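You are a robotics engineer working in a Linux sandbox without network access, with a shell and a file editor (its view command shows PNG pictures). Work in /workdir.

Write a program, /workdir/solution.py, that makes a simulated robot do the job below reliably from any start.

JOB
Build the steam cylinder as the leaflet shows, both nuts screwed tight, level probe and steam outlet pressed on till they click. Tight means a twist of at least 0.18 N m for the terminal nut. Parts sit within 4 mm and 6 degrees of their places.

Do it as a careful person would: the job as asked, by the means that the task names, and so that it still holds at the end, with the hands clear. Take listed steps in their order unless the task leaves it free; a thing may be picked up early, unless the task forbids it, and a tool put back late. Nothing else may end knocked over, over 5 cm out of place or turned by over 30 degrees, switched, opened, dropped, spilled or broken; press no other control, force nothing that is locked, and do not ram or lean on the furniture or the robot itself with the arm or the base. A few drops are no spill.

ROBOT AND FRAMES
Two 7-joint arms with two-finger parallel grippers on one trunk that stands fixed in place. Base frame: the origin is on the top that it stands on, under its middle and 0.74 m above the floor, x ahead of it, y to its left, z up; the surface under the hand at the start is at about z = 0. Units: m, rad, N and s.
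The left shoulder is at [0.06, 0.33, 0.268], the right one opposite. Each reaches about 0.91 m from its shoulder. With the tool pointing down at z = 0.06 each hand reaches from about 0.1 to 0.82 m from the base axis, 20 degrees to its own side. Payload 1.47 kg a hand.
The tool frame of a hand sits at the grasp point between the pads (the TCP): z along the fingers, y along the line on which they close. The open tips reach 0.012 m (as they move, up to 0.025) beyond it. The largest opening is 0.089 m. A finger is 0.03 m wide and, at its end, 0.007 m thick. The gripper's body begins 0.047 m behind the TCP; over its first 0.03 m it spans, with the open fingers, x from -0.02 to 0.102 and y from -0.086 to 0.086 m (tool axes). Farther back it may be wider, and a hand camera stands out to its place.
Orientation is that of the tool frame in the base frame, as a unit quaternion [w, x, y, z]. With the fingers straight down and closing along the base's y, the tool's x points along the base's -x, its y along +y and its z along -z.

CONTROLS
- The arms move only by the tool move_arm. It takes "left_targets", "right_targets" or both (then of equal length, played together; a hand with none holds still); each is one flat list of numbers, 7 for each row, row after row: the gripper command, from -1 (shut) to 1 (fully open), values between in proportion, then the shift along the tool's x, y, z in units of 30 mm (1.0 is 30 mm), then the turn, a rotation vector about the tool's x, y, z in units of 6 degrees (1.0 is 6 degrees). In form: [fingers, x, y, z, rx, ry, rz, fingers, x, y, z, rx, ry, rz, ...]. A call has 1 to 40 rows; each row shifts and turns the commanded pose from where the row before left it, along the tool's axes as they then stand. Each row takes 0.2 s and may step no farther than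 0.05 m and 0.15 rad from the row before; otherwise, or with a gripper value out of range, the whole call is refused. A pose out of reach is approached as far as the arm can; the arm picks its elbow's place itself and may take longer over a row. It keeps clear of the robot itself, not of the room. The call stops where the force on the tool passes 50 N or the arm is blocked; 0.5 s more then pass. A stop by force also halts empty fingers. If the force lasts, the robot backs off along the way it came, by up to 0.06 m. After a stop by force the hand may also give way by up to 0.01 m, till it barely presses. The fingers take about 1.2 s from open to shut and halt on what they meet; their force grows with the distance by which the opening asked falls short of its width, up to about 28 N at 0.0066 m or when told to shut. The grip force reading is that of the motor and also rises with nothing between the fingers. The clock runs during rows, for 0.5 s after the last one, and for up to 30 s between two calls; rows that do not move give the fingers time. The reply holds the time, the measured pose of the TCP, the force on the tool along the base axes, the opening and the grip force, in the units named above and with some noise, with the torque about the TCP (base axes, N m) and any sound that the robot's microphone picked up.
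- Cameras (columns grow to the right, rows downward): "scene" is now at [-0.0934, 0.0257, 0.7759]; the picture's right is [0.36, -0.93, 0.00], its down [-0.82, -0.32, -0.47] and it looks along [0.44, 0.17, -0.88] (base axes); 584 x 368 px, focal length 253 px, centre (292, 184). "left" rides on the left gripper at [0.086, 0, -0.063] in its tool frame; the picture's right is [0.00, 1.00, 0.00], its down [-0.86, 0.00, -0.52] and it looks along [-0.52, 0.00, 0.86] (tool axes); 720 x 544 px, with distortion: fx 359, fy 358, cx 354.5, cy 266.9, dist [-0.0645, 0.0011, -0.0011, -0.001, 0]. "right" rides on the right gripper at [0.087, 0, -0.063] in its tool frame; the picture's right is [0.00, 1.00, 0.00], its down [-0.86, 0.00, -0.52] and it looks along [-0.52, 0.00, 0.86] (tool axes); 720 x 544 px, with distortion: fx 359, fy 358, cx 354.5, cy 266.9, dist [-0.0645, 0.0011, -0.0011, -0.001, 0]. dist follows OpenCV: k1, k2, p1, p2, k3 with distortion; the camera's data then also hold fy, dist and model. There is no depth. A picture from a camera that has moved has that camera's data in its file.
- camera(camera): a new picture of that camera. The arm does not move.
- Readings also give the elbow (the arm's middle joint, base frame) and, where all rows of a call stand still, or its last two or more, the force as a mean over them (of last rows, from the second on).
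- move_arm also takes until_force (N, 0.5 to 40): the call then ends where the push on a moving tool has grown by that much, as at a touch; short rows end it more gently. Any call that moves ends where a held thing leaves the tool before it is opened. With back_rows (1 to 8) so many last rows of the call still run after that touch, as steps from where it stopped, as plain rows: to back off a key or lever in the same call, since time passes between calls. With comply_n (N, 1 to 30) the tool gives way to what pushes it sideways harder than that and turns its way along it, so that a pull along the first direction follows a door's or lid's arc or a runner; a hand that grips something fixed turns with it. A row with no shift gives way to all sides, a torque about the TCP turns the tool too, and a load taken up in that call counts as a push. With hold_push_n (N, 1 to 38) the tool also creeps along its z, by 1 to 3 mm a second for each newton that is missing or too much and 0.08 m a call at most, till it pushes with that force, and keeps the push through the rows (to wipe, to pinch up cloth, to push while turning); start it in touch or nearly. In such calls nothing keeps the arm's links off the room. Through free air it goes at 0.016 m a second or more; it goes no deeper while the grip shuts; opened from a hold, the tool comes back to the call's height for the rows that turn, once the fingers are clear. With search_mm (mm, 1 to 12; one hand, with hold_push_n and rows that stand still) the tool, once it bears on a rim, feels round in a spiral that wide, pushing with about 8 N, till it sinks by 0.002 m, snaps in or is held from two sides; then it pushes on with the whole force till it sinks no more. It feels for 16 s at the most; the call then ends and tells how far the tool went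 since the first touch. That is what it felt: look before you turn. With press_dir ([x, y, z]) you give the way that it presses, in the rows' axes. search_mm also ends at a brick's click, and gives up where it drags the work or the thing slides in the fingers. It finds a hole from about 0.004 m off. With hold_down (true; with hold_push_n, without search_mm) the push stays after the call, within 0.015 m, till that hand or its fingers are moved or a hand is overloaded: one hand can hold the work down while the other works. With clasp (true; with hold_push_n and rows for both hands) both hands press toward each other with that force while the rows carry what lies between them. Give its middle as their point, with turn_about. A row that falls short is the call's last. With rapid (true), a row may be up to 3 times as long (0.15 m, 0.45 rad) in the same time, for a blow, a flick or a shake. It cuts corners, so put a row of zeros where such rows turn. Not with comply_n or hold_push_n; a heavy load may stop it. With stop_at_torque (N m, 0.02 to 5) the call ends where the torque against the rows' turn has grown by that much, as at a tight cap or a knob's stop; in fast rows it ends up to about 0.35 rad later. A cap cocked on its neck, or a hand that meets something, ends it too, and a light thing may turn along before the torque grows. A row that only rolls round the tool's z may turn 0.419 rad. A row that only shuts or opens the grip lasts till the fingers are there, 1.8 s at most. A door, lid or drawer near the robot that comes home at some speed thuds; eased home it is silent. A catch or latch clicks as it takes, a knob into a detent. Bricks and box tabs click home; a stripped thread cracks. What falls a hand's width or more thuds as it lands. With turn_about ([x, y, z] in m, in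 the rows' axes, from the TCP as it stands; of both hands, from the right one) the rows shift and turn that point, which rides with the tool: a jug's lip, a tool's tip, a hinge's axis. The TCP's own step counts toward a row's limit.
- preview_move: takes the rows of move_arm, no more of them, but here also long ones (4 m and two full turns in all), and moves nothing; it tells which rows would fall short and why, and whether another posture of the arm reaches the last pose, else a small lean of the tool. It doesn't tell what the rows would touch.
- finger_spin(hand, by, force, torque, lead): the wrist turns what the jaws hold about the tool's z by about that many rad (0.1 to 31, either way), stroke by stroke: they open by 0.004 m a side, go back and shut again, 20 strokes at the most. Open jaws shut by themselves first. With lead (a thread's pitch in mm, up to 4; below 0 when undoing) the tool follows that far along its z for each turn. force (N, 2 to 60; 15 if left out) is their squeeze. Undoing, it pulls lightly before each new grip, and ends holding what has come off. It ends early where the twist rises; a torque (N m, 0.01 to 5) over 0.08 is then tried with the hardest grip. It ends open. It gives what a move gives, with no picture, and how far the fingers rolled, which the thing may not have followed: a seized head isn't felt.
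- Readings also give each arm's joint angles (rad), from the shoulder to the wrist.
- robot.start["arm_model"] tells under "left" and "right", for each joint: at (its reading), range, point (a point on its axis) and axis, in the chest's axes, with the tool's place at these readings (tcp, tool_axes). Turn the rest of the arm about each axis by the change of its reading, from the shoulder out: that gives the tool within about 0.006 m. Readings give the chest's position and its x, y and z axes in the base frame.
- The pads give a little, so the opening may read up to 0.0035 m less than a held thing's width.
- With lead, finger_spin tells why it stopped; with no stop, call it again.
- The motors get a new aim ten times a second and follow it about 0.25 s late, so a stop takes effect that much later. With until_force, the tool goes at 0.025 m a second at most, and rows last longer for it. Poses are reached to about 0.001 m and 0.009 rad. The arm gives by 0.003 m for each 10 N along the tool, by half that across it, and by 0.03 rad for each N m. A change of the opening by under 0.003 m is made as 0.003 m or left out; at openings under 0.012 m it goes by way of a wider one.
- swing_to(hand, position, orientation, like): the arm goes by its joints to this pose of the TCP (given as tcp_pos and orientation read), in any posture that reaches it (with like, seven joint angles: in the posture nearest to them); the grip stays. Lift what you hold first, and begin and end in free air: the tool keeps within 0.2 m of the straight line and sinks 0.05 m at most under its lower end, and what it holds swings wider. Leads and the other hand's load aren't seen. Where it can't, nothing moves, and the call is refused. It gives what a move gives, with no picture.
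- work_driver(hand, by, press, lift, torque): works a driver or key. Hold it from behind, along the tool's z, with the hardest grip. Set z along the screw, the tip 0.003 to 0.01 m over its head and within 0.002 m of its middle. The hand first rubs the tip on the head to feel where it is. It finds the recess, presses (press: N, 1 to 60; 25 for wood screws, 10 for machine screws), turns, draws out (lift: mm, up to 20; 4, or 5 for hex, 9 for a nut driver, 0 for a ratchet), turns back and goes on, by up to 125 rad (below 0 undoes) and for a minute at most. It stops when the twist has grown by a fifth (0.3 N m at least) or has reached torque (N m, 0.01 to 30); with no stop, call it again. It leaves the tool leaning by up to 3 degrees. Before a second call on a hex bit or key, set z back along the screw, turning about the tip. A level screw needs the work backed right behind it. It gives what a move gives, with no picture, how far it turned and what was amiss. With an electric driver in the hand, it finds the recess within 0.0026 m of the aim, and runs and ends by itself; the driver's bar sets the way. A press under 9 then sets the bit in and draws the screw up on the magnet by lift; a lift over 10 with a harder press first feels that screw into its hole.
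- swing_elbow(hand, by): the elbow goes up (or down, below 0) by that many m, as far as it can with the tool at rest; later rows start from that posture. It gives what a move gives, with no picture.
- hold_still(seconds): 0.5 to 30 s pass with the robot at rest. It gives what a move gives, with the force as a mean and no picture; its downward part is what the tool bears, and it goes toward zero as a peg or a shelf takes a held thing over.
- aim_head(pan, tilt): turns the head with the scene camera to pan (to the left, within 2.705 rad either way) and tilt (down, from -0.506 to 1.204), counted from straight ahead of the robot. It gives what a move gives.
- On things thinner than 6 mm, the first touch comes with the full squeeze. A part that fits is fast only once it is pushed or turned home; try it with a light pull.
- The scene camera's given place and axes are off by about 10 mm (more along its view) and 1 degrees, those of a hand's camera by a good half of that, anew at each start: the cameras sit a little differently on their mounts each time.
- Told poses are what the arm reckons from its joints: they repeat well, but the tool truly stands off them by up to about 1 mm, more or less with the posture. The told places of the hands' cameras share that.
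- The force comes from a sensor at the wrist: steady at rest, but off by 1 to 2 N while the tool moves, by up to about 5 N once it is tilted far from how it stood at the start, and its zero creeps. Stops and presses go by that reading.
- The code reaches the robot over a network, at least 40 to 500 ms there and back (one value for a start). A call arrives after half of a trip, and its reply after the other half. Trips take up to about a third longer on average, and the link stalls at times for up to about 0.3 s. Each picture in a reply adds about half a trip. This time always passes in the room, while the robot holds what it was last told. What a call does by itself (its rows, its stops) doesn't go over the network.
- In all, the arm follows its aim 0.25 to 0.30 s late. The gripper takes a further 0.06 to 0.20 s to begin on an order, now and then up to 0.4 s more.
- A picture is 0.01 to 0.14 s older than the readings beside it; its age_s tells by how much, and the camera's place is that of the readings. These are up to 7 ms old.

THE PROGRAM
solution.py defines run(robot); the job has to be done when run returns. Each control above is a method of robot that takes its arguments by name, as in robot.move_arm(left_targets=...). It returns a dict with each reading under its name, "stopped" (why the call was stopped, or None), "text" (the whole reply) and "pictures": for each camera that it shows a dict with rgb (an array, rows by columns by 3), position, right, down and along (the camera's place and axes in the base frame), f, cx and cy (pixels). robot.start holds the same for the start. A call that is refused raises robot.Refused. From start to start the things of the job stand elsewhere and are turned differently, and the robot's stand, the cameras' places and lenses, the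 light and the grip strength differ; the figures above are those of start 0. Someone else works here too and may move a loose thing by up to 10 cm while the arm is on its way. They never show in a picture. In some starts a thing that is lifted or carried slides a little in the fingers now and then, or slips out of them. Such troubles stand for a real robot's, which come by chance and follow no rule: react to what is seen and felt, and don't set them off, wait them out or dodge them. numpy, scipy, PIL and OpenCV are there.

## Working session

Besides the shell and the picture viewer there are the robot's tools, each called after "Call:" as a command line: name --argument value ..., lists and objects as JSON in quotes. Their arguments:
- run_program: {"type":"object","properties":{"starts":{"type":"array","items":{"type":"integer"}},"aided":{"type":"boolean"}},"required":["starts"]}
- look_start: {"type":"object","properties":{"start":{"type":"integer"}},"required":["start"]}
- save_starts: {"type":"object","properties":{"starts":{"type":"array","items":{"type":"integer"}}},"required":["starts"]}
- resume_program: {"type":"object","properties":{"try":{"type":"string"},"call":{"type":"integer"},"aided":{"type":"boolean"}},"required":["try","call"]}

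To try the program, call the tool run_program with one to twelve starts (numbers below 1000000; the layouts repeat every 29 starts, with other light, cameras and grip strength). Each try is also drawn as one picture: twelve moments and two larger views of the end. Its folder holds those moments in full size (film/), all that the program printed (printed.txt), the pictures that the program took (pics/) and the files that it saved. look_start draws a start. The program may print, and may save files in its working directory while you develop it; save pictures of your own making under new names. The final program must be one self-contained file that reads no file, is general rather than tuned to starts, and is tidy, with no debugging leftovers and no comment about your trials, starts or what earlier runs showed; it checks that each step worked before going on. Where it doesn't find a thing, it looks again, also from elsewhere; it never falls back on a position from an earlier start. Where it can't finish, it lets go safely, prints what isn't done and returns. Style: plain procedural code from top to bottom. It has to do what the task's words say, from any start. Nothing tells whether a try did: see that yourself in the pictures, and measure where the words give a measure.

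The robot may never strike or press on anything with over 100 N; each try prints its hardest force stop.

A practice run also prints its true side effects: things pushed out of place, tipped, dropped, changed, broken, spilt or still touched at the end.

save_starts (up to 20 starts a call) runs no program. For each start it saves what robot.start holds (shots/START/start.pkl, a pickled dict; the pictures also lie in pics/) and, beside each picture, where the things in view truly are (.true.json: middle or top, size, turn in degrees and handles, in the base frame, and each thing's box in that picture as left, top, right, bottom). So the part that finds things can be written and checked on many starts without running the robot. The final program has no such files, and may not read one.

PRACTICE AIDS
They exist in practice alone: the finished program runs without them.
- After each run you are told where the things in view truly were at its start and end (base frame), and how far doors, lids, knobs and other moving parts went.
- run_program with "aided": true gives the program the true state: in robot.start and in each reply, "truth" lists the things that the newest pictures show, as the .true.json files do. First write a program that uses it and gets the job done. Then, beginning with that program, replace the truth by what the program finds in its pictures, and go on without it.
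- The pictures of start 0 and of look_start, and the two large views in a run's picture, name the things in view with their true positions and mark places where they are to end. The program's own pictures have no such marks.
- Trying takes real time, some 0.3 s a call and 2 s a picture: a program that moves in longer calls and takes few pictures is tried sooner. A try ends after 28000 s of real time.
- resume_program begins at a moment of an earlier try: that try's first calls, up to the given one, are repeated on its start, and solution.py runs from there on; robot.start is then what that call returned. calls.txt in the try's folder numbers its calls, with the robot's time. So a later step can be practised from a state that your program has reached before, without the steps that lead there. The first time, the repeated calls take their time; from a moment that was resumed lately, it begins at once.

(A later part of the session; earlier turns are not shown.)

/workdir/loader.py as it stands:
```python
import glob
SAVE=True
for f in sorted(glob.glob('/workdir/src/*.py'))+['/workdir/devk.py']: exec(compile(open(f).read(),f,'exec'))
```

View /workdir/runs/042_start245/film.png

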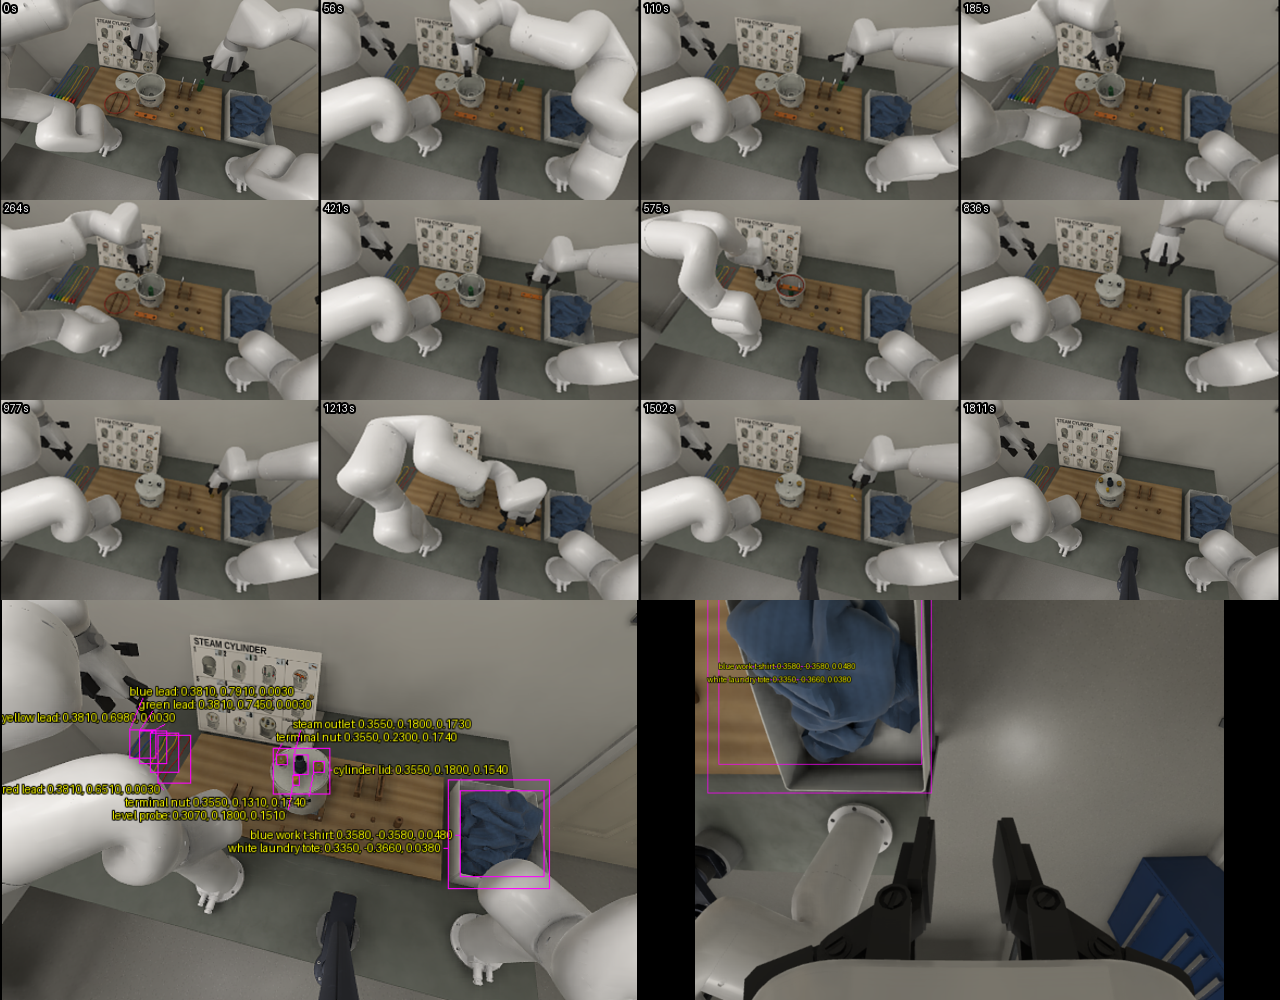

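Call:
run_program --starts '[256,257,258,259,260,261,262,263,264,265,266,267]'

```text
start 256: the program ran to its end; ended at 1605 s after 891 calls; force stops 0; side effects: none; picture: runs/043_start256/film.png
truly, at the start (base frame, m): tall strainer middle [0.479, -0.172, 0.066], turned 27.0 degrees; electrode middle [0.43, 0.018, 0.092], turned -90.0 degrees; electrode middle [0.43, -0.047, 0.092], turned -90.0 degrees; spacer bar middle [0.225, 0.18, 0.027], turned -90.0 degrees; rim gasket middle [0.27, 0.37, 0.025], turned -90.0 degrees; cylinder lid middle [0.44, 0.37, 0.024], turned -90.0 degrees; sealing washer middle [0.32, 0.02, 0.024], turned -90.0 degrees; sealing washer middle [0.32, -0.04, 0.024], turned -90.0 degrees; terminal nut middle [0.224, -0.148, 0.019], turned -169.0 degrees; terminal nut middle [0.229, -0.059, 0.019], turned -166.0 degrees; level probe middle [0.276, -0.097, 0.02], turned -43.0 degrees; steam outlet middle [0.262, -0.216, 0.027], turned -61.0 degrees; cylinder shell middle [0.355, 0.18, 0.081], turned -90.0 degrees; cylinder kit board middle [0.355, 0.18, 0.024], turned -90.0 degrees; cylinder leaflet middle [0.64, 0.403, 0.133], turned -91.0 degrees; blue work t-shirt middle [0.358, -0.358, 0.048], its own corners (two of the hem, then the upper outer ends) [[0.349, -0.265, 0.009], [0.377, -0.369, 0.006], [0.228, -0.278, 0.016], [0.417, -0.289, 0.005]], the middle of its top edge [0.325, -0.467, 0.009], 12% lying open
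truly, at the end (base frame, m): electrode middle [0.354, 0.13, 0.104], turned -91.0 degrees; electrode middle [0.354, 0.23, 0.104], turned -90.0 degrees; rim gasket middle [0.355, 0.18, 0.14], turned -125.0 degrees; cylinder lid middle [0.355, 0.18, 0.154], turned -90.0 degrees; sealing washer middle [0.355, 0.13, 0.164], turned -55.0 degrees; terminal nut middle [0.354, 0.23, 0.174], turned -122.0 degrees; terminal nut middle [0.354, 0.13, 0.174], turned 179.0 degrees; level probe middle [0.307, 0.179, 0.151], turned 90.0 degrees; steam outlet middle [0.355, 0.18, 0.173], turned -107.0 degrees; blue work t-shirt middle [0.358, -0.358, 0.048], its own corners (two of the hem, then the upper outer ends) [[0.349, -0.265, 0.009], [0.377, -0.369, 0.006], [0.228, -0.278, 0.016], [0.417, -0.289, 0.005]], the middle of its top edge [0.325, -0.467, 0.009], 12% lying open; white laundry tote middle [0.335, -0.366, 0.038], turned -180.0 degrees; red lead middle [0.381, 0.65, 0.003]; yellow lead middle [0.381, 0.698, 0.003]; green lead middle [0.381, 0.744, 0.003]; blue lead middle [0.381, 0.791, 0.003]; cylinder leaflet middle [0.64, 0.403, 0.133], turned -91.0 degrees
Setback: the right hand was stopped: stopped in row 1 (right hand): the held thing left the tool; the commanded pose is now the measured one
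Setback: the bar has slipped
Setback: the left hand was stopped: stopped in row 8 (left hand): the held thing left the tool; the commanded pose is now the measured one
The steam cylinder is built.

start 257: the program ran to its end; ended at 1454 s after 789 calls; force stops 0; side effects: none; picture: runs/043_start257/film.png
truly, at the start (base frame, m): tall strainer middle [0.473, -0.093, 0.066], turned -70.0 degrees; electrode middle [0.43, 0.018, 0.092], turned -90.0 degrees; electrode middle [0.43, -0.047, 0.092], turned -90.0 degrees; spacer bar middle [0.225, 0.18, 0.027], turned -90.0 degrees; rim gasket middle [0.27, 0.37, 0.025], turned -90.0 degrees; cylinder lid middle [0.449, 0.392, 0.024], turned -179.0 degrees; sealing washer middle [0.32, 0.02, 0.024], turned -90.0 degrees; sealing washer middle [0.32, -0.04, 0.024], turned -90.0 degrees; terminal nut middle [0.176, -0.115, 0.013], turned 94.0 degrees; terminal nut middle [0.249, -0.09, 0.019], turned -73.0 degrees; level probe middle [0.211, -0.032, 0.02], turned 0.0 degrees; steam outlet middle [0.26, 0.051, 0.027], turned -124.0 degrees; cylinder shell middle [0.355, 0.18, 0.081], turned -90.0 degrees; cylinder kit board middle [0.355, 0.18, 0.024], turned -90.0 degrees; blue work t-shirt middle [0.358, -0.358, 0.048], its own corners (two of the hem, then the upper outer ends) [[0.349, -0.265, 0.009], [0.377, -0.368, 0.006], [0.228, -0.277, 0.016], [0.417, -0.289, 0.005]], the middle of its top edge [0.326, -0.467, 0.009], 12% lying open; white laundry tote middle [0.335, -0.366, 0.038], turned -180.0 degrees
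truly, at the end (base frame, m): electrode middle [0.355, 0.23, 0.104], turned -90.0 degrees; electrode middle [0.355, 0.13, 0.104], turned -90.0 degrees; rim gasket middle [0.356, 0.18, 0.14], turned -130.0 degrees; cylinder lid middle [0.356, 0.18, 0.154], turned -89.0 degrees; sealing washer middle [0.355, 0.23, 0.164], turned -58.0 degrees; sealing washer middle [0.356, 0.13, 0.164], turned -80.0 degrees; terminal nut middle [0.355, 0.13, 0.174], turned -121.0 degrees; terminal nut middle [0.355, 0.23, 0.174], turned -35.0 degrees; level probe middle [0.308, 0.179, 0.151], turned 31.0 degrees; steam outlet middle [0.356, 0.18, 0.173], turned -98.0 degrees; blue work t-shirt middle [0.358, -0.358, 0.048], its own corners (two of the hem, then the upper outer ends) [[0.349, -0.265, 0.009], [0.377, -0.368, 0.006], [0.228, -0.277, 0.016], [0.417, -0.289, 0.005]], the middle of its top edge [0.326, -0.467, 0.009], 12% lying open; white laundry tote middle [0.335, -0.366, 0.038], turned -180.0 degrees; red lead middle [0.381, 0.651, 0.003]; yellow lead middle [0.381, 0.698, 0.003]; green lead middle [0.381, 0.745, 0.003]; blue lead middle [0.381, 0.791, 0.003]
The steam cylinder is built.

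start 258: the program ran to its end; ended at 1326 s after 765 calls; force stops 0; side effects: none; picture: runs/043_start258/film.png
truly, at the start (base frame, m): tall strainer middle [0.421, -0.095, 0.066], turned 83.0 degrees; electrode middle [0.43, 0.018, 0.092], turned -90.0 degrees; electrode middle [0.43, -0.047, 0.092], turned -90.0 degrees; spacer bar middle [0.225, 0.18, 0.027], turned -90.0 degrees; rim gasket middle [0.27, 0.37, 0.025], turned -90.0 degrees; cylinder lid middle [0.447, 0.354, 0.024], turned -87.0 degrees; sealing washer middle [0.32, 0.02, 0.024], turned -90.0 degrees; sealing washer middle [0.32, -0.04, 0.024], turned -90.0 degrees; terminal nut middle [0.191, -0.058, 0.019], turned 138.0 degrees; terminal nut middle [0.31, -0.166, 0.019], turned 54.0 degrees; level probe middle [0.214, 0.064, 0.02], turned 35.0 degrees; steam outlet middle [0.26, -0.037, 0.027], turned -73.0 degrees; cylinder shell middle [0.355, 0.18, 0.081], turned -90.0 degrees; cylinder kit board middle [0.355, 0.18, 0.024], turned -90.0 degrees; cylinder leaflet middle [0.637, 0.395, 0.133], turned -90.0 degrees; blue work t-shirt middle [0.358, -0.358, 0.048], its own corners (two of the hem, then the upper outer ends) [[0.349, -0.265, 0.009], [0.377, -0.368, 0.006], [0.228, -0.277, 0.016], [0.417, -0.289, 0.005]], the middle of its top edge [0.326, -0.467, 0.009], 12% lying open
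truly, at the end (base frame, m): electrode middle [0.354, 0.229, 0.104], turned -90.0 degrees; electrode middle [0.355, 0.13, 0.104], turned -90.0 degrees; cylinder lid middle [0.355, 0.18, 0.154], turned -89.0 degrees; sealing washer middle [0.354, 0.23, 0.164], turned -75.0 degrees; sealing washer middle [0.356, 0.13, 0.164], turned -72.0 degrees; terminal nut middle [0.355, 0.13, 0.174], turned -179.0 degrees; terminal nut middle [0.354, 0.229, 0.174], turned 80.0 degrees; level probe middle [0.307, 0.179, 0.151], turned 99.0 degrees; steam outlet middle [0.355, 0.18, 0.173], turned -87.0 degrees; blue work t-shirt middle [0.358, -0.358, 0.048], its own corners (two of the hem, then the upper outer ends) [[0.349, -0.265, 0.009], [0.377, -0.368, 0.006], [0.228, -0.277, 0.016], [0.417, -0.289, 0.005]], the middle of its top edge [0.326, -0.467, 0.009], 12% lying open; white laundry tote middle [0.335, -0.366, 0.038], turned -180.0 degrees; red lead middle [0.381, 0.651, 0.003]; yellow lead middle [0.381, 0.698, 0.003]; green lead middle [0.381, 0.745, 0.003]; blue lead middle [0.381, 0.791, 0.003]; cylinder leaflet middle [0.637, 0.395, 0.133], turned -90.0 degrees
Setback: the nut has slipped
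The steam cylinder is built.

start 259: the program ran to its end; ended at 1465 s after 750 calls; force stops 0; side effects: none; picture: runs/043_start259/film.png
truly, at the start (base frame, m): tall strainer middle [0.51, 0.058, 0.066], turned 158.0 degrees; electrode middle [0.43, 0.018, 0.092], turned -90.0 degrees; electrode middle [0.43, -0.047, 0.092], turned -90.0 degrees; spacer bar middle [0.225, 0.18, 0.027], turned -90.0 degrees; rim gasket middle [0.27, 0.37, 0.025], turned -90.0 degrees; cylinder lid middle [0.44, 0.37, 0.024], turned -90.0 degrees; sealing washer middle [0.32, 0.02, 0.024], turned -90.0 degrees; sealing washer middle [0.32, -0.04, 0.024], turned -90.0 degrees; terminal nut middle [0.227, -0.082, 0.019], turned -60.0 degrees; terminal nut middle [0.339, -0.176, 0.019], turned -55.0 degrees; level probe middle [0.163, -0.133, 0.008], turned 173.0 degrees; steam outlet middle [0.126, 0.051, 0.015], turned -13.0 degrees; cylinder shell middle [0.355, 0.18, 0.081], turned -90.0 degrees; cylinder kit board middle [0.355, 0.18, 0.024], turned -90.0 degrees; cylinder leaflet middle [0.637, 0.395, 0.133], turned -90.0 degrees; blue work t-shirt middle [0.358, -0.358, 0.048], its own corners (two of the hem, then the upper outer ends) [[0.349, -0.265, 0.009], [0.377, -0.369, 0.006], [0.228, -0.278, 0.016], [0.417, -0.289, 0.005]], the middle of its top edge [0.325, -0.467, 0.009], 12% lying open
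truly, at the end (base frame, m): electrode middle [0.355, 0.229, 0.104], turned -90.0 degrees; electrode middle [0.355, 0.129, 0.104], turned -91.0 degrees; cylinder lid middle [0.355, 0.18, 0.154], turned -89.0 degrees; sealing washer middle [0.355, 0.13, 0.164], turned -70.0 degrees; terminal nut middle [0.355, 0.129, 0.174], turned -34.0 degrees; terminal nut middle [0.355, 0.229, 0.174], turned -18.0 degrees; level probe middle [0.307, 0.179, 0.151], turned 160.0 degrees; steam outlet middle [0.355, 0.18, 0.173], turned 85.0 degrees; blue work t-shirt middle [0.358, -0.358, 0.048], its own corners (two of the hem, then the upper outer ends) [[0.349, -0.265, 0.009], [0.377, -0.369, 0.006], [0.228, -0.278, 0.016], [0.417, -0.289, 0.005]], the middle of its top edge [0.325, -0.467, 0.009], 12% lying open; white laundry tote middle [0.335, -0.366, 0.038], turned -180.0 degrees; red lead middle [0.381, 0.65, 0.003]; yellow lead middle [0.381, 0.698, 0.003]; green lead middle [0.381, 0.744, 0.003]; blue lead middle [0.381, 0.791, 0.003]; cylinder leaflet middle [0.637, 0.395, 0.133], turned -90.0 degrees
The steam cylinder is built.

start 260: the program ran to its end; ended at 1591 s after 846 calls; force stops 0; side effects: none; picture: runs/043_start260/film.png
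truly, at the start (base frame, m): tall strainer middle [0.495, -0.104, 0.066], turned 37.0 degrees; electrode middle [0.43, 0.018, 0.092], turned -90.0 degrees; electrode middle [0.43, -0.047, 0.092], turned -90.0 degrees; spacer bar middle [0.225, 0.18, 0.027], turned -90.0 degrees; rim gasket middle [0.27, 0.37, 0.025], turned -90.0 degrees; cylinder lid middle [0.44, 0.37, 0.024], turned -90.0 degrees; sealing washer middle [0.32, 0.02, 0.024], turned -90.0 degrees; sealing washer middle [0.32, -0.04, 0.024], turned -90.0 degrees; terminal nut middle [0.256, -0.016, 0.019], turned 21.0 degrees; terminal nut middle [0.176, -0.15, 0.013], turned 89.0 degrees; level probe middle [0.261, -0.124, 0.02], turned 26.0 degrees; steam outlet middle [0.274, -0.206, 0.027], turned 4.0 degrees; cylinder shell middle [0.355, 0.18, 0.081], turned -90.0 degrees; cylinder kit board middle [0.355, 0.18, 0.024], turned -90.0 degrees; blue work t-shirt middle [0.358, -0.358, 0.048], its own corners (two of the hem, then the upper outer ends) [[0.349, -0.265, 0.009], [0.377, -0.368, 0.006], [0.228, -0.277, 0.016], [0.417, -0.289, 0.005]], the middle of its top edge [0.326, -0.467, 0.009], 12% lying open; white laundry tote middle [0.335, -0.366, 0.038], turned -180.0 degrees
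truly, at the end (base frame, m): electrode middle [0.355, 0.23, 0.104], turned -91.0 degrees; electrode middle [0.355, 0.13, 0.104], turned -91.0 degrees; rim gasket middle [0.356, 0.179, 0.14], turned -128.0 degrees; cylinder lid middle [0.355, 0.179, 0.154], turned -90.0 degrees; sealing washer middle [0.355, 0.13, 0.164], turned -131.0 degrees; sealing washer middle [0.355, 0.23, 0.164], turned -78.0 degrees; terminal nut middle [0.355, 0.23, 0.174], turned 61.0 degrees; terminal nut middle [0.355, 0.13, 0.174], turned 20.0 degrees; level probe middle [0.307, 0.18, 0.151], turned 94.0 degrees; steam outlet middle [0.355, 0.179, 0.173], turned -104.0 degrees; blue work t-shirt middle [0.358, -0.358, 0.048], its own corners (two of the hem, then the upper outer ends) [[0.349, -0.265, 0.009], [0.377, -0.368, 0.006], [0.228, -0.277, 0.016], [0.417, -0.289, 0.005]], the middle of its top edge [0.326, -0.467, 0.009], 12% lying open; white laundry tote middle [0.335, -0.366, 0.038], turned -180.0 degrees; red lead middle [0.381, 0.651, 0.003]; yellow lead middle [0.381, 0.698, 0.003]; green lead middle [0.381, 0.745, 0.003]; blue lead middle [0.381, 0.791, 0.003]
The steam cylinder is built.

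start 261: the program ran to its end; ended at 2419 s after 1257 calls; force stops 0; side effects: none; picture: runs/043_start261/film.png
truly, at the start (base frame, m): tall strainer middle [0.457, -0.158, 0.066], turned 125.0 degrees; electrode middle [0.43, 0.018, 0.092], turned -90.0 degrees; electrode middle [0.43, -0.047, 0.092], turned -90.0 degrees; spacer bar middle [0.225, 0.18, 0.027], turned -90.0 degrees; rim gasket middle [0.27, 0.37, 0.025], turned -90.0 degrees; cylinder lid middle [0.44, 0.37, 0.024], turned -90.0 degrees; sealing washer middle [0.32, 0.02, 0.024], turned -90.0 degrees; sealing washer middle [0.32, -0.04, 0.024], turned -90.0 degrees; terminal nut middle [0.197, 0.081, 0.019], turned -178.0 degrees; terminal nut middle [0.278, -0.028, 0.019], turned -131.0 degrees; level probe middle [0.197, -0.082, 0.02], turned 41.0 degrees; steam outlet middle [0.209, -0.143, 0.027], turned 124.0 degrees; cylinder shell middle [0.355, 0.18, 0.081], turned -90.0 degrees; cylinder kit board middle [0.355, 0.18, 0.024], turned -90.0 degrees; cylinder leaflet middle [0.642, 0.385, 0.133], turned -90.0 degrees; blue work t-shirt middle [0.358, -0.358, 0.048], its own corners (two of the hem, then the upper outer ends) [[0.349, -0.265, 0.009], [0.377, -0.369, 0.006], [0.228, -0.278, 0.016], [0.417, -0.289, 0.005]], the middle of its top edge [0.325, -0.467, 0.009], 12% lying open
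truly, at the end (base frame, m): electrode middle [0.355, 0.23, 0.104], turned -91.0 degrees; electrode middle [0.355, 0.13, 0.104], turned -91.0 degrees; spacer bar middle [0.355, 0.179, 0.117], turned 90.0 degrees; cylinder lid middle [0.356, 0.18, 0.154], turned -90.0 degrees; sealing washer middle [0.355, 0.23, 0.164], turned -38.0 degrees; sealing washer middle [0.356, 0.13, 0.164], turned -53.0 degrees; terminal nut middle [0.355, 0.23, 0.174], turned 168.0 degrees; terminal nut middle [0.355, 0.13, 0.174], turned -98.0 degrees; level probe middle [0.308, 0.18, 0.15], turned 113.0 degrees; steam outlet middle [0.409, -0.245, 0.026], turned -75.0 degrees; blue work t-shirt middle [0.358, -0.358, 0.048], its own corners (two of the hem, then the upper outer ends) [[0.349, -0.265, 0.009], [0.377, -0.369, 0.006], [0.228, -0.278, 0.016], [0.417, -0.289, 0.005]], the middle of its top edge [0.325, -0.467, 0.009], 12% lying open; white laundry tote middle [0.335, -0.366, 0.038], turned 180.0 degrees; red lead middle [0.381, 0.65, 0.003]; yellow lead middle [0.381, 0.698, 0.003]; green lead middle [0.381, 0.744, 0.003]; blue lead middle [0.381, 0.791, 0.003]
Setback: the nut has slipped
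Setback: the right hand was stopped: stopped in row 4 (right hand): the held thing left the tool; the commanded pose is now the measured one
Setback: the outlet was not found
Setback: the outlet was not found
Setback: the outlet was not found
Setback: the outlet was not found
Setback: no way was found to grip the outlet
Setback: no way was found to grip the outlet
Setback: no way was found to grip the outlet
Not done: outlet

start 262: the program ran to its end; ended at 1602 s after 892 calls; force stops 0; side effects: none; picture: runs/043_start262/film.png
truly, at the start (base frame, m): tall strainer middle [0.459, 0.012, 0.066], turned 2.0 degrees; electrode middle [0.43, -0.032, 0.092], turned -90.0 degrees; electrode middle [0.43, -0.097, 0.092], turned -90.0 degrees; spacer bar middle [0.225, 0.13, 0.027], turned -90.0 degrees; rim gasket middle [0.27, 0.32, 0.025], turned -90.0 degrees; cylinder lid middle [0.44, 0.32, 0.024], turned -90.0 degrees; sealing washer middle [0.32, -0.03, 0.024], turned -90.0 degrees; sealing washer middle [0.32, -0.09, 0.024], turned -90.0 degrees; terminal nut middle [0.286, -0.208, 0.019], turned -99.0 degrees; terminal nut middle [0.174, 0.098, 0.013], turned 75.0 degrees; level probe middle [0.291, -0.264, 0.02], turned 64.0 degrees; steam outlet middle [0.195, -0.13, 0.027], turned -143.0 degrees; cylinder shell middle [0.355, 0.13, 0.081], turned -90.0 degrees; cylinder leaflet middle [0.637, 0.345, 0.133], turned -90.0 degrees; cylinder kit board middle [0.355, 0.13, 0.024], turned -90.0 degrees
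truly, at the end (base frame, m): electrode middle [0.354, 0.181, 0.104], turned -91.0 degrees; electrode middle [0.354, 0.08, 0.104], turned -91.0 degrees; rim gasket middle [0.355, 0.131, 0.14], turned -95.0 degrees; cylinder lid middle [0.355, 0.13, 0.154], turned -89.0 degrees; sealing washer middle [0.355, 0.081, 0.164], turned -77.0 degrees; sealing washer middle [0.354, 0.181, 0.164], turned -76.0 degrees; terminal nut middle [0.354, 0.181, 0.174], turned -79.0 degrees; terminal nut middle [0.354, 0.08, 0.174], turned 27.0 degrees; level probe middle [0.307, 0.13, 0.15], turned 61.0 degrees; steam outlet middle [0.355, 0.13, 0.173], turned 13.0 degrees; blue work t-shirt middle [0.358, -0.408, 0.048], its own corners (two of the hem, then the upper outer ends) [[0.349, -0.315, 0.009], [0.377, -0.419, 0.006], [0.228, -0.328, 0.016], [0.417, -0.339, 0.005]], the middle of its top edge [0.325, -0.517, 0.009], 12% lying open; white laundry tote middle [0.335, -0.416, 0.038], turned -180.0 degrees; red lead middle [0.381, 0.6, 0.003]; yellow lead middle [0.381, 0.648, 0.003]; green lead middle [0.381, 0.694, 0.003]; blue lead middle [0.381, 0.741, 0.003]
Setback: the nut is no longer where it was
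The steam cylinder is built.

start 263: the program ran to its end; ended at 1695 s after 803 calls; force stops 0; side effects: none; picture: runs/043_start263/film.png
truly, at the start (base frame, m): tall strainer middle [0.397, -0.123, 0.066], turned -64.0 degrees; electrode middle [0.43, 0.018, 0.092], turned -90.0 degrees; electrode middle [0.43, -0.047, 0.092], turned -90.0 degrees; spacer bar middle [0.225, 0.18, 0.027], turned -90.0 degrees; rim gasket middle [0.27, 0.37, 0.025], turned -90.0 degrees; cylinder lid middle [0.44, 0.37, 0.024], turned -90.0 degrees; sealing washer middle [0.32, 0.02, 0.024], turned -90.0 degrees; sealing washer middle [0.32, -0.04, 0.024], turned -90.0 degrees; terminal nut middle [0.217, -0.179, 0.019], turned -109.0 degrees; terminal nut middle [0.187, 0.075, 0.019], turned -145.0 degrees; level probe middle [0.201, -0.062, 0.02], turned -38.0 degrees; steam outlet middle [0.224, -0.014, 0.027], turned -84.0 degrees; cylinder shell middle [0.355, 0.18, 0.081], turned -90.0 degrees; cylinder kit board middle [0.355, 0.18, 0.024], turned -90.0 degrees; blue work t-shirt middle [0.358, -0.358, 0.048], its own corners (two of the hem, then the upper outer ends) [[0.349, -0.265, 0.009], [0.377, -0.369, 0.006], [0.228, -0.278, 0.016], [0.417, -0.289, 0.005]], the middle of its top edge [0.325, -0.467, 0.009], 12% lying open
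truly, at the end (base frame, m): electrode middle [0.356, 0.129, 0.104], turned -91.0 degrees; electrode middle [0.356, 0.23, 0.104], turned -90.0 degrees; rim gasket middle [0.356, 0.18, 0.14], turned -143.0 degrees; cylinder lid middle [0.356, 0.18, 0.154], turned -90.0 degrees; sealing washer middle [0.356, 0.13, 0.164], turned -52.0 degrees; sealing washer middle [0.355, 0.23, 0.164], turned -66.0 degrees; terminal nut middle [0.356, 0.129, 0.174], turned -79.0 degrees; terminal nut middle [0.356, 0.23, 0.174], turned -148.0 degrees; level probe middle [0.308, 0.179, 0.15], turned 36.0 degrees; steam outlet middle [0.356, 0.18, 0.173], turned 37.0 degrees; blue work t-shirt middle [0.358, -0.358, 0.048], its own corners (two of the hem, then the upper outer ends) [[0.349, -0.265, 0.009], [0.377, -0.369, 0.006], [0.228, -0.278, 0.016], [0.417, -0.289, 0.005]], the middle of its top edge [0.325, -0.467, 0.009], 12% lying open; white laundry tote middle [0.335, -0.366, 0.038], turned -180.0 degrees; red lead middle [0.381, 0.65, 0.003]; yellow lead middle [0.381, 0.698, 0.003]; green lead middle [0.381, 0.744, 0.003]; blue lead middle [0.381, 0.791, 0.003]
Setback: the right hand was stopped: stopped (right hand): the held thing left the tool; the commanded pose is now the measured one
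Setback: the left hand was stopped: stopped in row 5 (left hand): the held thing left the tool; the commanded pose is now the measured one
The steam cylinder is built.

start 264: the program ran to its end; ended at 1422 s after 737 calls; force stops 0; side effects: none; picture: runs/043_start264/film.png
truly, at the start (base frame, m): tall strainer middle [0.47, -0.087, 0.066], turned 16.0 degrees; electrode middle [0.43, 0.018, 0.092], turned -90.0 degrees; electrode middle [0.43, -0.047, 0.092], turned -90.0 degrees; spacer bar middle [0.225, 0.18, 0.027], turned -90.0 degrees; rim gasket middle [0.27, 0.37, 0.025], turned -90.0 degrees; cylinder lid middle [0.44, 0.37, 0.024], turned -90.0 degrees; sealing washer middle [0.32, 0.02, 0.024], turned -90.0 degrees; sealing washer middle [0.32, -0.04, 0.024], turned -90.0 degrees; terminal nut middle [0.273, 0.05, 0.019], turned -9.0 degrees; terminal nut middle [0.227, -0.167, 0.019], turned -71.0 degrees; level probe middle [0.171, -0.126, 0.008], turned -161.0 degrees; steam outlet middle [0.206, 0.072, 0.027], turned -106.0 degrees; cylinder shell middle [0.355, 0.18, 0.081], turned -90.0 degrees; cylinder kit board middle [0.355, 0.18, 0.024], turned -90.0 degrees; cylinder leaflet middle [0.645, 0.363, 0.133], turned -89.0 degrees; blue work t-shirt middle [0.358, -0.358, 0.048], its own corners (two of the hem, then the upper outer ends) [[0.349, -0.265, 0.009], [0.377, -0.368, 0.006], [0.228, -0.277, 0.016], [0.417, -0.289, 0.005]], the middle of its top edge [0.326, -0.467, 0.009], 12% lying open
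truly, at the end (base frame, m): electrode middle [0.355, 0.13, 0.104], turned -91.0 degrees; electrode middle [0.355, 0.23, 0.104], turned -91.0 degrees; rim gasket middle [0.357, 0.18, 0.14], turned -137.0 degrees; cylinder lid middle [0.355, 0.18, 0.154], turned -90.0 degrees; sealing washer middle [0.355, 0.13, 0.164], turned -72.0 degrees; sealing washer middle [0.355, 0.23, 0.164], turned -81.0 degrees; terminal nut middle [0.355, 0.23, 0.174], turned 24.0 degrees; terminal nut middle [0.355, 0.13, 0.174], turned -47.0 degrees; level probe middle [0.307, 0.18, 0.151], turned -59.0 degrees; steam outlet middle [0.355, 0.18, 0.173], turned -93.0 degrees; blue work t-shirt middle [0.358, -0.358, 0.048], its own corners (two of the hem, then the upper outer ends) [[0.349, -0.265, 0.009], [0.377, -0.368, 0.006], [0.228, -0.277, 0.016], [0.417, -0.289, 0.005]], the middle of its top edge [0.326, -0.467, 0.009], 12% lying open; white laundry tote middle [0.335, -0.366, 0.038], turned -180.0 degrees; red lead middle [0.381, 0.651, 0.003]; yellow lead middle [0.381, 0.698, 0.003]; green lead middle [0.381, 0.745, 0.003]; blue lead middle [0.381, 0.791, 0.003]
The steam cylinder is built.

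start 265: the program ran to its end; ended at 3408 s after 831 calls; force stops 1, the hardest at 50 N; side effects: none; picture: runs/043_start265/film.png
truly, at the start (base frame, m): tall strainer middle [0.5, -0.022, 0.066], turned -155.0 degrees; electrode middle [0.43, 0.068, 0.092], turned -90.0 degrees; electrode middle [0.43, 0.003, 0.092], turned -90.0 degrees; spacer bar middle [0.225, 0.23, 0.027], turned -90.0 degrees; rim gasket middle [0.27, 0.42, 0.025], turned -90.0 degrees; cylinder lid middle [0.44, 0.42, 0.024], turned -90.0 degrees; sealing washer middle [0.32, 0.07, 0.024], turned -90.0 degrees; sealing washer middle [0.32, 0.01, 0.024], turned -90.0 degrees; terminal nut middle [0.212, 0.108, 0.019], turned -131.0 degrees; terminal nut middle [0.157, 0.004, 0.007], turned -44.0 degrees; level probe middle [0.295, -0.097, 0.02], turned 86.0 degrees; steam outlet middle [0.198, -0.057, 0.027], turned 62.0 degrees; cylinder leaflet middle [0.644, 0.403, 0.133], turned -89.0 degrees; cylinder shell middle [0.355, 0.23, 0.081], turned -90.0 degrees; cylinder kit board middle [0.355, 0.23, 0.024], turned -90.0 degrees; blue work t-shirt middle [0.358, -0.308, 0.048], its own corners (two of the hem, then the upper outer ends) [[0.349, -0.215, 0.009], [0.377, -0.319, 0.006], [0.228, -0.228, 0.016], [0.417, -0.239, 0.005]], the middle of its top edge [0.325, -0.417, 0.009], 12% lying open
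truly, at the end (base frame, m): electrode middle [0.354, 0.281, 0.104], turned -90.0 degrees; cylinder lid middle [0.355, 0.231, 0.154], turned -89.0 degrees; sealing washer middle [0.353, 0.281, 0.165], turned 44.0 degrees; sealing washer middle [0.355, 0.182, 0.165], turned -52.0 degrees; terminal nut middle [0.212, 0.108, 0.019], turned -131.0 degrees; terminal nut middle [0.354, 0.282, 0.174], turned -179.0 degrees; level probe middle [0.295, -0.097, 0.02], turned 86.0 degrees; steam outlet middle [0.198, -0.056, 0.027], turned 62.0 degrees; blue work t-shirt middle [0.358, -0.308, 0.048], its own corners (two of the hem, then the upper outer ends) [[0.349, -0.215, 0.009], [0.377, -0.319, 0.006], [0.228, -0.228, 0.016], [0.417, -0.239, 0.005]], the middle of its top edge [0.325, -0.417, 0.009], 12% lying open; red lead middle [0.381, 0.7, 0.003]; white laundry tote middle [0.335, -0.316, 0.038], turned -180.0 degrees; yellow lead middle [0.381, 0.748, 0.003]; green lead middle [0.381, 0.794, 0.003]; cylinder shell middle [0.354, 0.231, 0.081], turned -90.0 degrees; cylinder leaflet middle [0.644, 0.403, 0.133], turned -89.0 degrees; blue lead middle [0.381, 0.841, 0.003]
Setback: the nut did not get tight
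Setback: the nut did not get tight
Setback: the nut did not get tight
Setback: the nut did not get tight
Setback: the nut did not get tight
Setback: the nut did not get tight
Setback: the nut did not get tight
Setback: the nut did not get tight
Not done: nut, nut, probe, outlet

start 266: the program ran to its end; ended at 1268 s after 712 calls; force stops 0; side effects: none; picture: runs/043_start266/film.png
truly, at the start (base frame, m): tall strainer middle [0.362, -0.268, 0.066], turned 14.0 degrees; electrode middle [0.43, -0.032, 0.092], turned -90.0 degrees; electrode middle [0.43, -0.097, 0.092], turned -90.0 degrees; spacer bar middle [0.225, 0.13, 0.027], turned -90.0 degrees; rim gasket middle [0.27, 0.32, 0.025], turned -90.0 degrees; cylinder lid middle [0.44, 0.32, 0.024], turned -90.0 degrees; sealing washer middle [0.32, -0.03, 0.024], turned -90.0 degrees; sealing washer middle [0.32, -0.09, 0.024], turned -90.0 degrees; terminal nut middle [0.244, 0.027, 0.019], turned 41.0 degrees; terminal nut middle [0.21, -0.072, 0.019], turned -89.0 degrees; level probe middle [0.31, -0.23, 0.02], turned -35.0 degrees; steam outlet middle [0.179, -0.141, 0.022], turned 63.0 degrees; cylinder shell middle [0.355, 0.13, 0.081], turned -90.0 degrees; cylinder kit board middle [0.355, 0.13, 0.024], turned -90.0 degrees; cylinder leaflet middle [0.637, 0.345, 0.133], turned -90.0 degrees; blue work t-shirt middle [0.358, -0.408, 0.048], its own corners (two of the hem, then the upper outer ends) [[0.349, -0.315, 0.009], [0.377, -0.419, 0.006], [0.228, -0.328, 0.016], [0.417, -0.339, 0.005]], the middle of its top edge [0.325, -0.517, 0.009], 12% lying open
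truly, at the end (base frame, m): electrode middle [0.355, 0.08, 0.104], turned -91.0 degrees; electrode middle [0.355, 0.18, 0.104], turned -90.0 degrees; rim gasket middle [0.356, 0.129, 0.14], turned -95.0 degrees; cylinder lid middle [0.355, 0.129, 0.154], turned -90.0 degrees; sealing washer middle [0.355, 0.179, 0.164], turned -54.0 degrees; sealing washer middle [0.355, 0.08, 0.164], turned -87.0 degrees; terminal nut middle [0.355, 0.18, 0.174], turned 2.0 degrees; terminal nut middle [0.355, 0.08, 0.174], turned -65.0 degrees; level probe middle [0.307, 0.129, 0.151], turned 46.0 degrees; steam outlet middle [0.355, 0.129, 0.173], turned -102.0 degrees; blue work t-shirt middle [0.358, -0.408, 0.048], its own corners (two of the hem, then the upper outer ends) [[0.349, -0.315, 0.009], [0.377, -0.419, 0.006], [0.228, -0.328, 0.016], [0.417, -0.339, 0.005]], the middle of its top edge [0.325, -0.517, 0.009], 12% lying open; white laundry tote middle [0.335, -0.416, 0.038], turned -180.0 degrees; red plug middle [0.224, 0.588, 0.007], turned -90.0 degrees; red lead middle [0.381, 0.6, 0.003]; yellow lead middle [0.381, 0.648, 0.003]; green lead middle [0.381, 0.694, 0.003]
The steam cylinder is built.

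start 267: the program ran to its end; ended at 1657 s after 825 calls; force stops 0; side effects: none; picture: runs/043_start267/film.png
truly, at the start (base frame, m): tall strainer middle [0.497, -0.056, 0.066], turned 8.0 degrees; electrode middle [0.43, 0.018, 0.092], turned -90.0 degrees; electrode middle [0.43, -0.047, 0.092], turned -90.0 degrees; spacer bar middle [0.225, 0.18, 0.027], turned -90.0 degrees; rim gasket middle [0.27, 0.37, 0.025], turned -90.0 degrees; cylinder lid middle [0.44, 0.37, 0.024], turned -90.0 degrees; sealing washer middle [0.32, 0.02, 0.024], turned -90.0 degrees; sealing washer middle [0.32, -0.04, 0.024], turned -90.0 degrees; terminal nut middle [0.34, -0.17, 0.019], turned 167.0 degrees; terminal nut middle [0.26, -0.117, 0.019], turned 177.0 degrees; level probe middle [0.216, -0.168, 0.02], turned -8.0 degrees; steam outlet middle [0.273, -0.2, 0.027], turned 177.0 degrees; cylinder shell middle [0.355, 0.18, 0.081], turned -90.0 degrees; cylinder kit board middle [0.355, 0.18, 0.024], turned -90.0 degrees; blue work t-shirt middle [0.358, -0.358, 0.048], its own corners (two of the hem, then the upper outer ends) [[0.349, -0.265, 0.009], [0.377, -0.368, 0.006], [0.228, -0.277, 0.016], [0.417, -0.289, 0.005]], the middle of its top edge [0.326, -0.467, 0.009], 12% lying open
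truly, at the end (base frame, m): electrode middle [0.354, 0.231, 0.104], turned -90.0 degrees; electrode middle [0.355, 0.131, 0.104], turned -90.0 degrees; rim gasket middle [0.356, 0.18, 0.14], turned -134.0 degrees; cylinder lid middle [0.355, 0.18, 0.154], turned -89.0 degrees; sealing washer middle [0.356, 0.131, 0.164], turned -89.0 degrees; sealing washer middle [0.355, 0.23, 0.164], turned -55.0 degrees; terminal nut middle [0.355, 0.131, 0.174], turned -163.0 degrees; terminal nut middle [0.354, 0.231, 0.174], turned -133.0 degrees; level probe middle [0.307, 0.18, 0.151], turned 12.0 degrees; steam outlet middle [0.355, 0.18, 0.173], turned 34.0 degrees; blue work t-shirt middle [0.358, -0.358, 0.048], its own corners (two of the hem, then the upper outer ends) [[0.349, -0.265, 0.009], [0.377, -0.368, 0.006], [0.228, -0.277, 0.016], [0.417, -0.289, 0.005]], the middle of its top edge [0.326, -0.467, 0.009], 12% lying open; white laundry tote middle [0.335, -0.366, 0.038], turned -180.0 degrees; red lead middle [0.381, 0.651, 0.003]; yellow lead middle [0.381, 0.698, 0.003]; green lead middle [0.381, 0.745, 0.003]; blue lead middle [0.381, 0.791, 0.003]
Setback: the left hand was stopped: stopped in row 5 (left hand): the held thing left the tool; the commanded pose is now the measured one
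The steam cylinder is built.
```

```bash
cd /workdir; grep -n finger_spin runs/043_start265/calls.txt | head -40 | tr '\n' ';'; echo; ls runs/043_start265/pics | wc -l; ls runs/043_start265/pics | sed -n '100,150p' | tr '\n' ' '; cat mkres.sh; cat devres.py
```

```text
474:474 726.8 s finger_spin;476:476 784.4 s finger_spin;478:478 841.7 s finger_spin;480:480 899.3 s finger_spin;482:482 956.2 s finger_spin;523:523 1074.4 s finger_spin;525:525 1131.3 s finger_spin;527:527 1188.9 s finger_spin;529:529 1246.5 s finger_spin;531:531 1303.5 s finger_spin;572:572 1425.8 s finger_spin;574:574 1483.5 s finger_spin;576:576 1541.1 s finger_spin;578:578 1598.3 s finger_spin;580:580 1656.1 s finger_spin;621:621 1773.6 s finger_spin;623:623 1831.3 s finger_spin;625:625 1889.2 s finger_spin;627:627 1946.2 s finger_spin;629:629 2003.8 s finger_spin;670:670 2124.2 s finger_spin;672:672 2182.2 s finger_spin;674:674 2240.0 s finger_spin;676:676 2297.6 s finger_spin;678:678 2354.8 s finger_spin;719:719 2470.4 s finger_spin;721:721 2527.9 s finger_spin;723:723 2585.1 s finger_spin;725:725 2642.5 s finger_spin;727:727 2699.8 s finger_spin;768:768 2817.8 s finger_spin;770:770 2875.3 s finger_spin;772:772 2932.7 s finger_spin;774:774 2990.5 s finger_spin;776:776 3047.7 s finger_spin;817:817 3164.7 s finger_spin;819:819 3222.2 s finger_spin;821:821 3279.6 s finger_spin;823:823 3336.8 s finger_spin;825:825 3394.7 s finger_spin;
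280
322_left.png 325_left.json 325_left.png 329_left.json 329_left.png 332_left.json 332_left.png 337_left.json 337_left.png 350_left.json 350_left.png 365_left.json 365_left.png 381_left.json 381_left.png 384_left.json 384_left.png 388_left.json 388_left.png 391_left.json 391_left.png 400_left.json 400_left.png 412_left.json 412_left.png 424_left.json 424_left.png 427_left.json 427_left.png 431_left.json 431_left.png 434_left.json 434_left.png 439_left.json 439_left.png 452_left.json 452_left.png 463_left.json 463_left.png 466_left.json 466_left.png 473_right.json 473_right.png 476_right.json 476_right.png 487_left.json 487_left.png 500_left.json 500_left.png 508_left.json 508_left.png # mkres.sh 039_start1065 02 4
sed "s#'/workdir/devk.py'#'/workdir/devk.py','/workdir/devres.py'#; s#SAVE=True#SAVE=True; STATEFILE='/workdir/runs/$1/state$2.pkl'; LAST=$3#" loader.py > solution.py
# practice only: goes on from a saved step of an earlier try
def run(robot):
    connect(robot)
    m,w,sc,b,lo,aim,op=pickle.load(open(STATEFILE,'rb')); MOUNT.update(m); WHITE.update(w); SCENE.update(sc); BUILT[:]=b; LOOSE[:]=lo
    done,setbacks=int(STATEFILE[-6:-4]),1
    try:
        while done<LAST and setbacks<4:
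            try: do_step(done,setbacks>0); done,setbacks=done+1,0
            except Trouble as t: setbacks+=1; print('Setback:',t)
        let_go()
    except Exception: log(traceback.format_exc())
    print('done',done)
```

View /workdir/runs/043_start265/film.png

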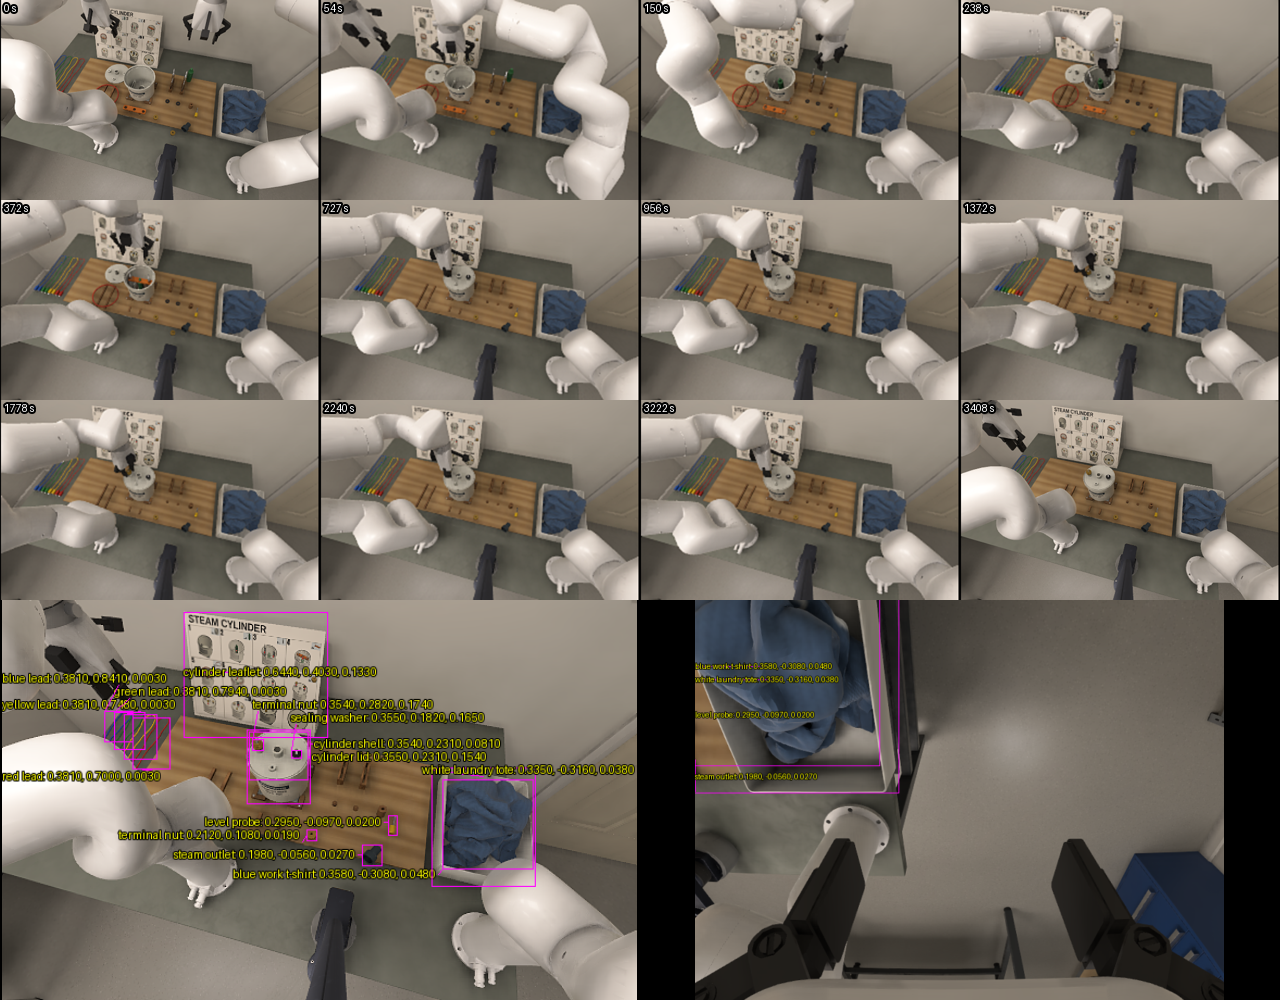

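```bash
cd /workdir; sed -n '436,530p' runs/043_start265/calls.txt | awk '{printf "%s %s %s; ", $1,$2,$4}'; echo; ls runs/043_start265/pics/*.png | sed -n '58,82p' | xargs -n1 basename | tr '\n' ' '; cat mont.py; head -c 700 runs/043_start265/pics/476_right.json
```

```text
436 625.6 preview_move; 437 627.6 move_arm; 438 629.2 move_arm; 439 629.3 preview_move; 440 631.1 move_arm; 441 631.2 preview_move; 442 631.2 camera; 443 634.4 move_arm; 444 635.8 move_arm; 445 638.3 move_arm; 446 638.6 preview_move; 447 640.8 move_arm; 448 643.2 swing_to; 449 643.3 preview_move; 450 644.1 move_arm; 451 644.2 preview_move; 452 646.0 move_arm; 453 646.1 preview_move; 454 646.2 camera; 455 647.8 move_arm; 456 649.6 move_arm; 457 651.2 move_arm; 458 654.4 move_arm; 459 654.6 preview_move; 460 655.6 move_arm; 461 657.2 move_arm; 462 657.3 camera; 463 657.6 preview_move; 464 660.8 move_arm; 465 661.0 camera; 466 661.5 preview_move; 467 666.3 move_arm; 468 667.9 move_arm; 469 668.0 preview_move; 470 669.8 move_arm; 471 669.9 preview_move; 472 670.0 camera; 473 673.1 move_arm; 474 726.8 finger_spin; 475 731.2 move_arm; 476 784.4 finger_spin; 477 788.8 move_arm; 478 841.7 finger_spin; 479 846.1 move_arm; 480 899.3 finger_spin; 481 903.7 move_arm; 482 956.2 finger_spin; 483 960.6 move_arm; 484 961.4 move_arm; 485 965.0 move_arm; 486 965.2 preview_move; 487 966.0 move_arm; 488 966.2 preview_move; 489 968.8 move_arm; 490 970.4 move_arm; 491 970.5 camera; 492 970.8 preview_move; 493 974.0 move_arm; 494 974.0 camera; 495 977.3 swing_to; 496 977.4 camera; 497 978.7 swing_to; 498 978.8 camera; 499 981.8 swing_to; 500 985.1 swing_to; 501 985.2 camera; 502 987.4 swing_to; 503 987.5 camera; 504 998.3 swing_to; 505 998.4 preview_move; 506 1000.0 move_arm; 507 1000.1 camera; 508 1000.4 preview_move; 509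 1003.6 move_arm; 510 1003.7 camera; 511 1004.3 preview_move; 512 1006.7 move_arm; 513 1010.4 swing_to; 514 1013.6 swing_to; 515 1013.7 preview_move; 516 1014.5 move_arm; 517 1016.1 move_arm; 518 1016.2 preview_move; 519 1018.0 move_arm; 520 1018.1 preview_move; 521 1018.2 camera; 522 1021.3 move_arm; 523 1074.4 finger_spin; 524 1078.8 move_arm; 525 1131.3 finger_spin; 526 1135.7 move_arm; 527 1188.9 finger_spin; 528 1193.3 move_arm; 529 1246.5 finger_spin; 530 1250.9 move_arm; 
384_left.png 388_left.png 391_left.png 400_left.png 412_left.png 424_left.png 427_left.png 431_left.png 434_left.png 439_left.png 452_left.png 463_left.png 466_left.png 473_right.png 476_right.png 487_left.png 500_left.png 508_left.png 511_left.png 518_left.png 543_left.png 546_left.png 548_left.png 550_left.png 553_right.png import cv2, pickle, numpy as np, sys
def mont(files,out,cols=2,scale=1.0,crop=None,flip=True):
    ims=[]
    for f in files:
        if isinstance(f,str):
            im=pickle.load(open(f,'rb'))['pic']['rgb'][:,:,::-1] if f.endswith('pkl') else cv2.imread(f)
        else: im=f
        if crop: im=im[crop[1]:crop[3],crop[0]:crop[2]]
        if flip: im=im[::-1,::-1]
        im=cv2.resize(np.ascontiguousarray(im),None,fx=scale,fy=scale,interpolation=cv2.INTER_CUBIC if scale>1 else cv2.INTER_AREA)
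        if isinstance(f,str): cv2.putText(im,f.split('/')[-1][:-4],(5,18),0,0.55,(0,255,255),1)
        ims.append(im)
    H=max(i.shape[0] for i in ims); W=max(i.shape[1] for i in ims)
    ims=[cv2.copyMakeBorder(i,0,H-i.shape[0],0,W-i.shape[1],cv2.BORDER_CONSTANT) for i in ims]
    while len(ims)%cols: ims.append(np.zeros_like(ims[0]))
    cv2.imwrite(out,np.vstack([np.hstack(ims[i:i+cols]) for i in range(0,len(ims),cols)]))
if __name__=='__main__':
    d,out,cols,scale=sys.argv[1:5]
    mont([d+'/'+n+('' if '.' in n else '.pkl') for n in sys.argv[5:]],out,int(cols),float(scale))
{"position": [0.0971, 0.0679, 0.1915], "right": [0.7067, 0.7075, -0.0006], "down": [0.6065, -0.6053, 0.5154], "along": [0.3643, -0.3646, -0.8569], "f": 359.0, "cx": 354.5, "cy": 266.9, "fy": 358.0, "dist": [-0.0645, 0.0011, -0.0011, -0.001, 0], "model": "radial", "age_s": 0.117}
```

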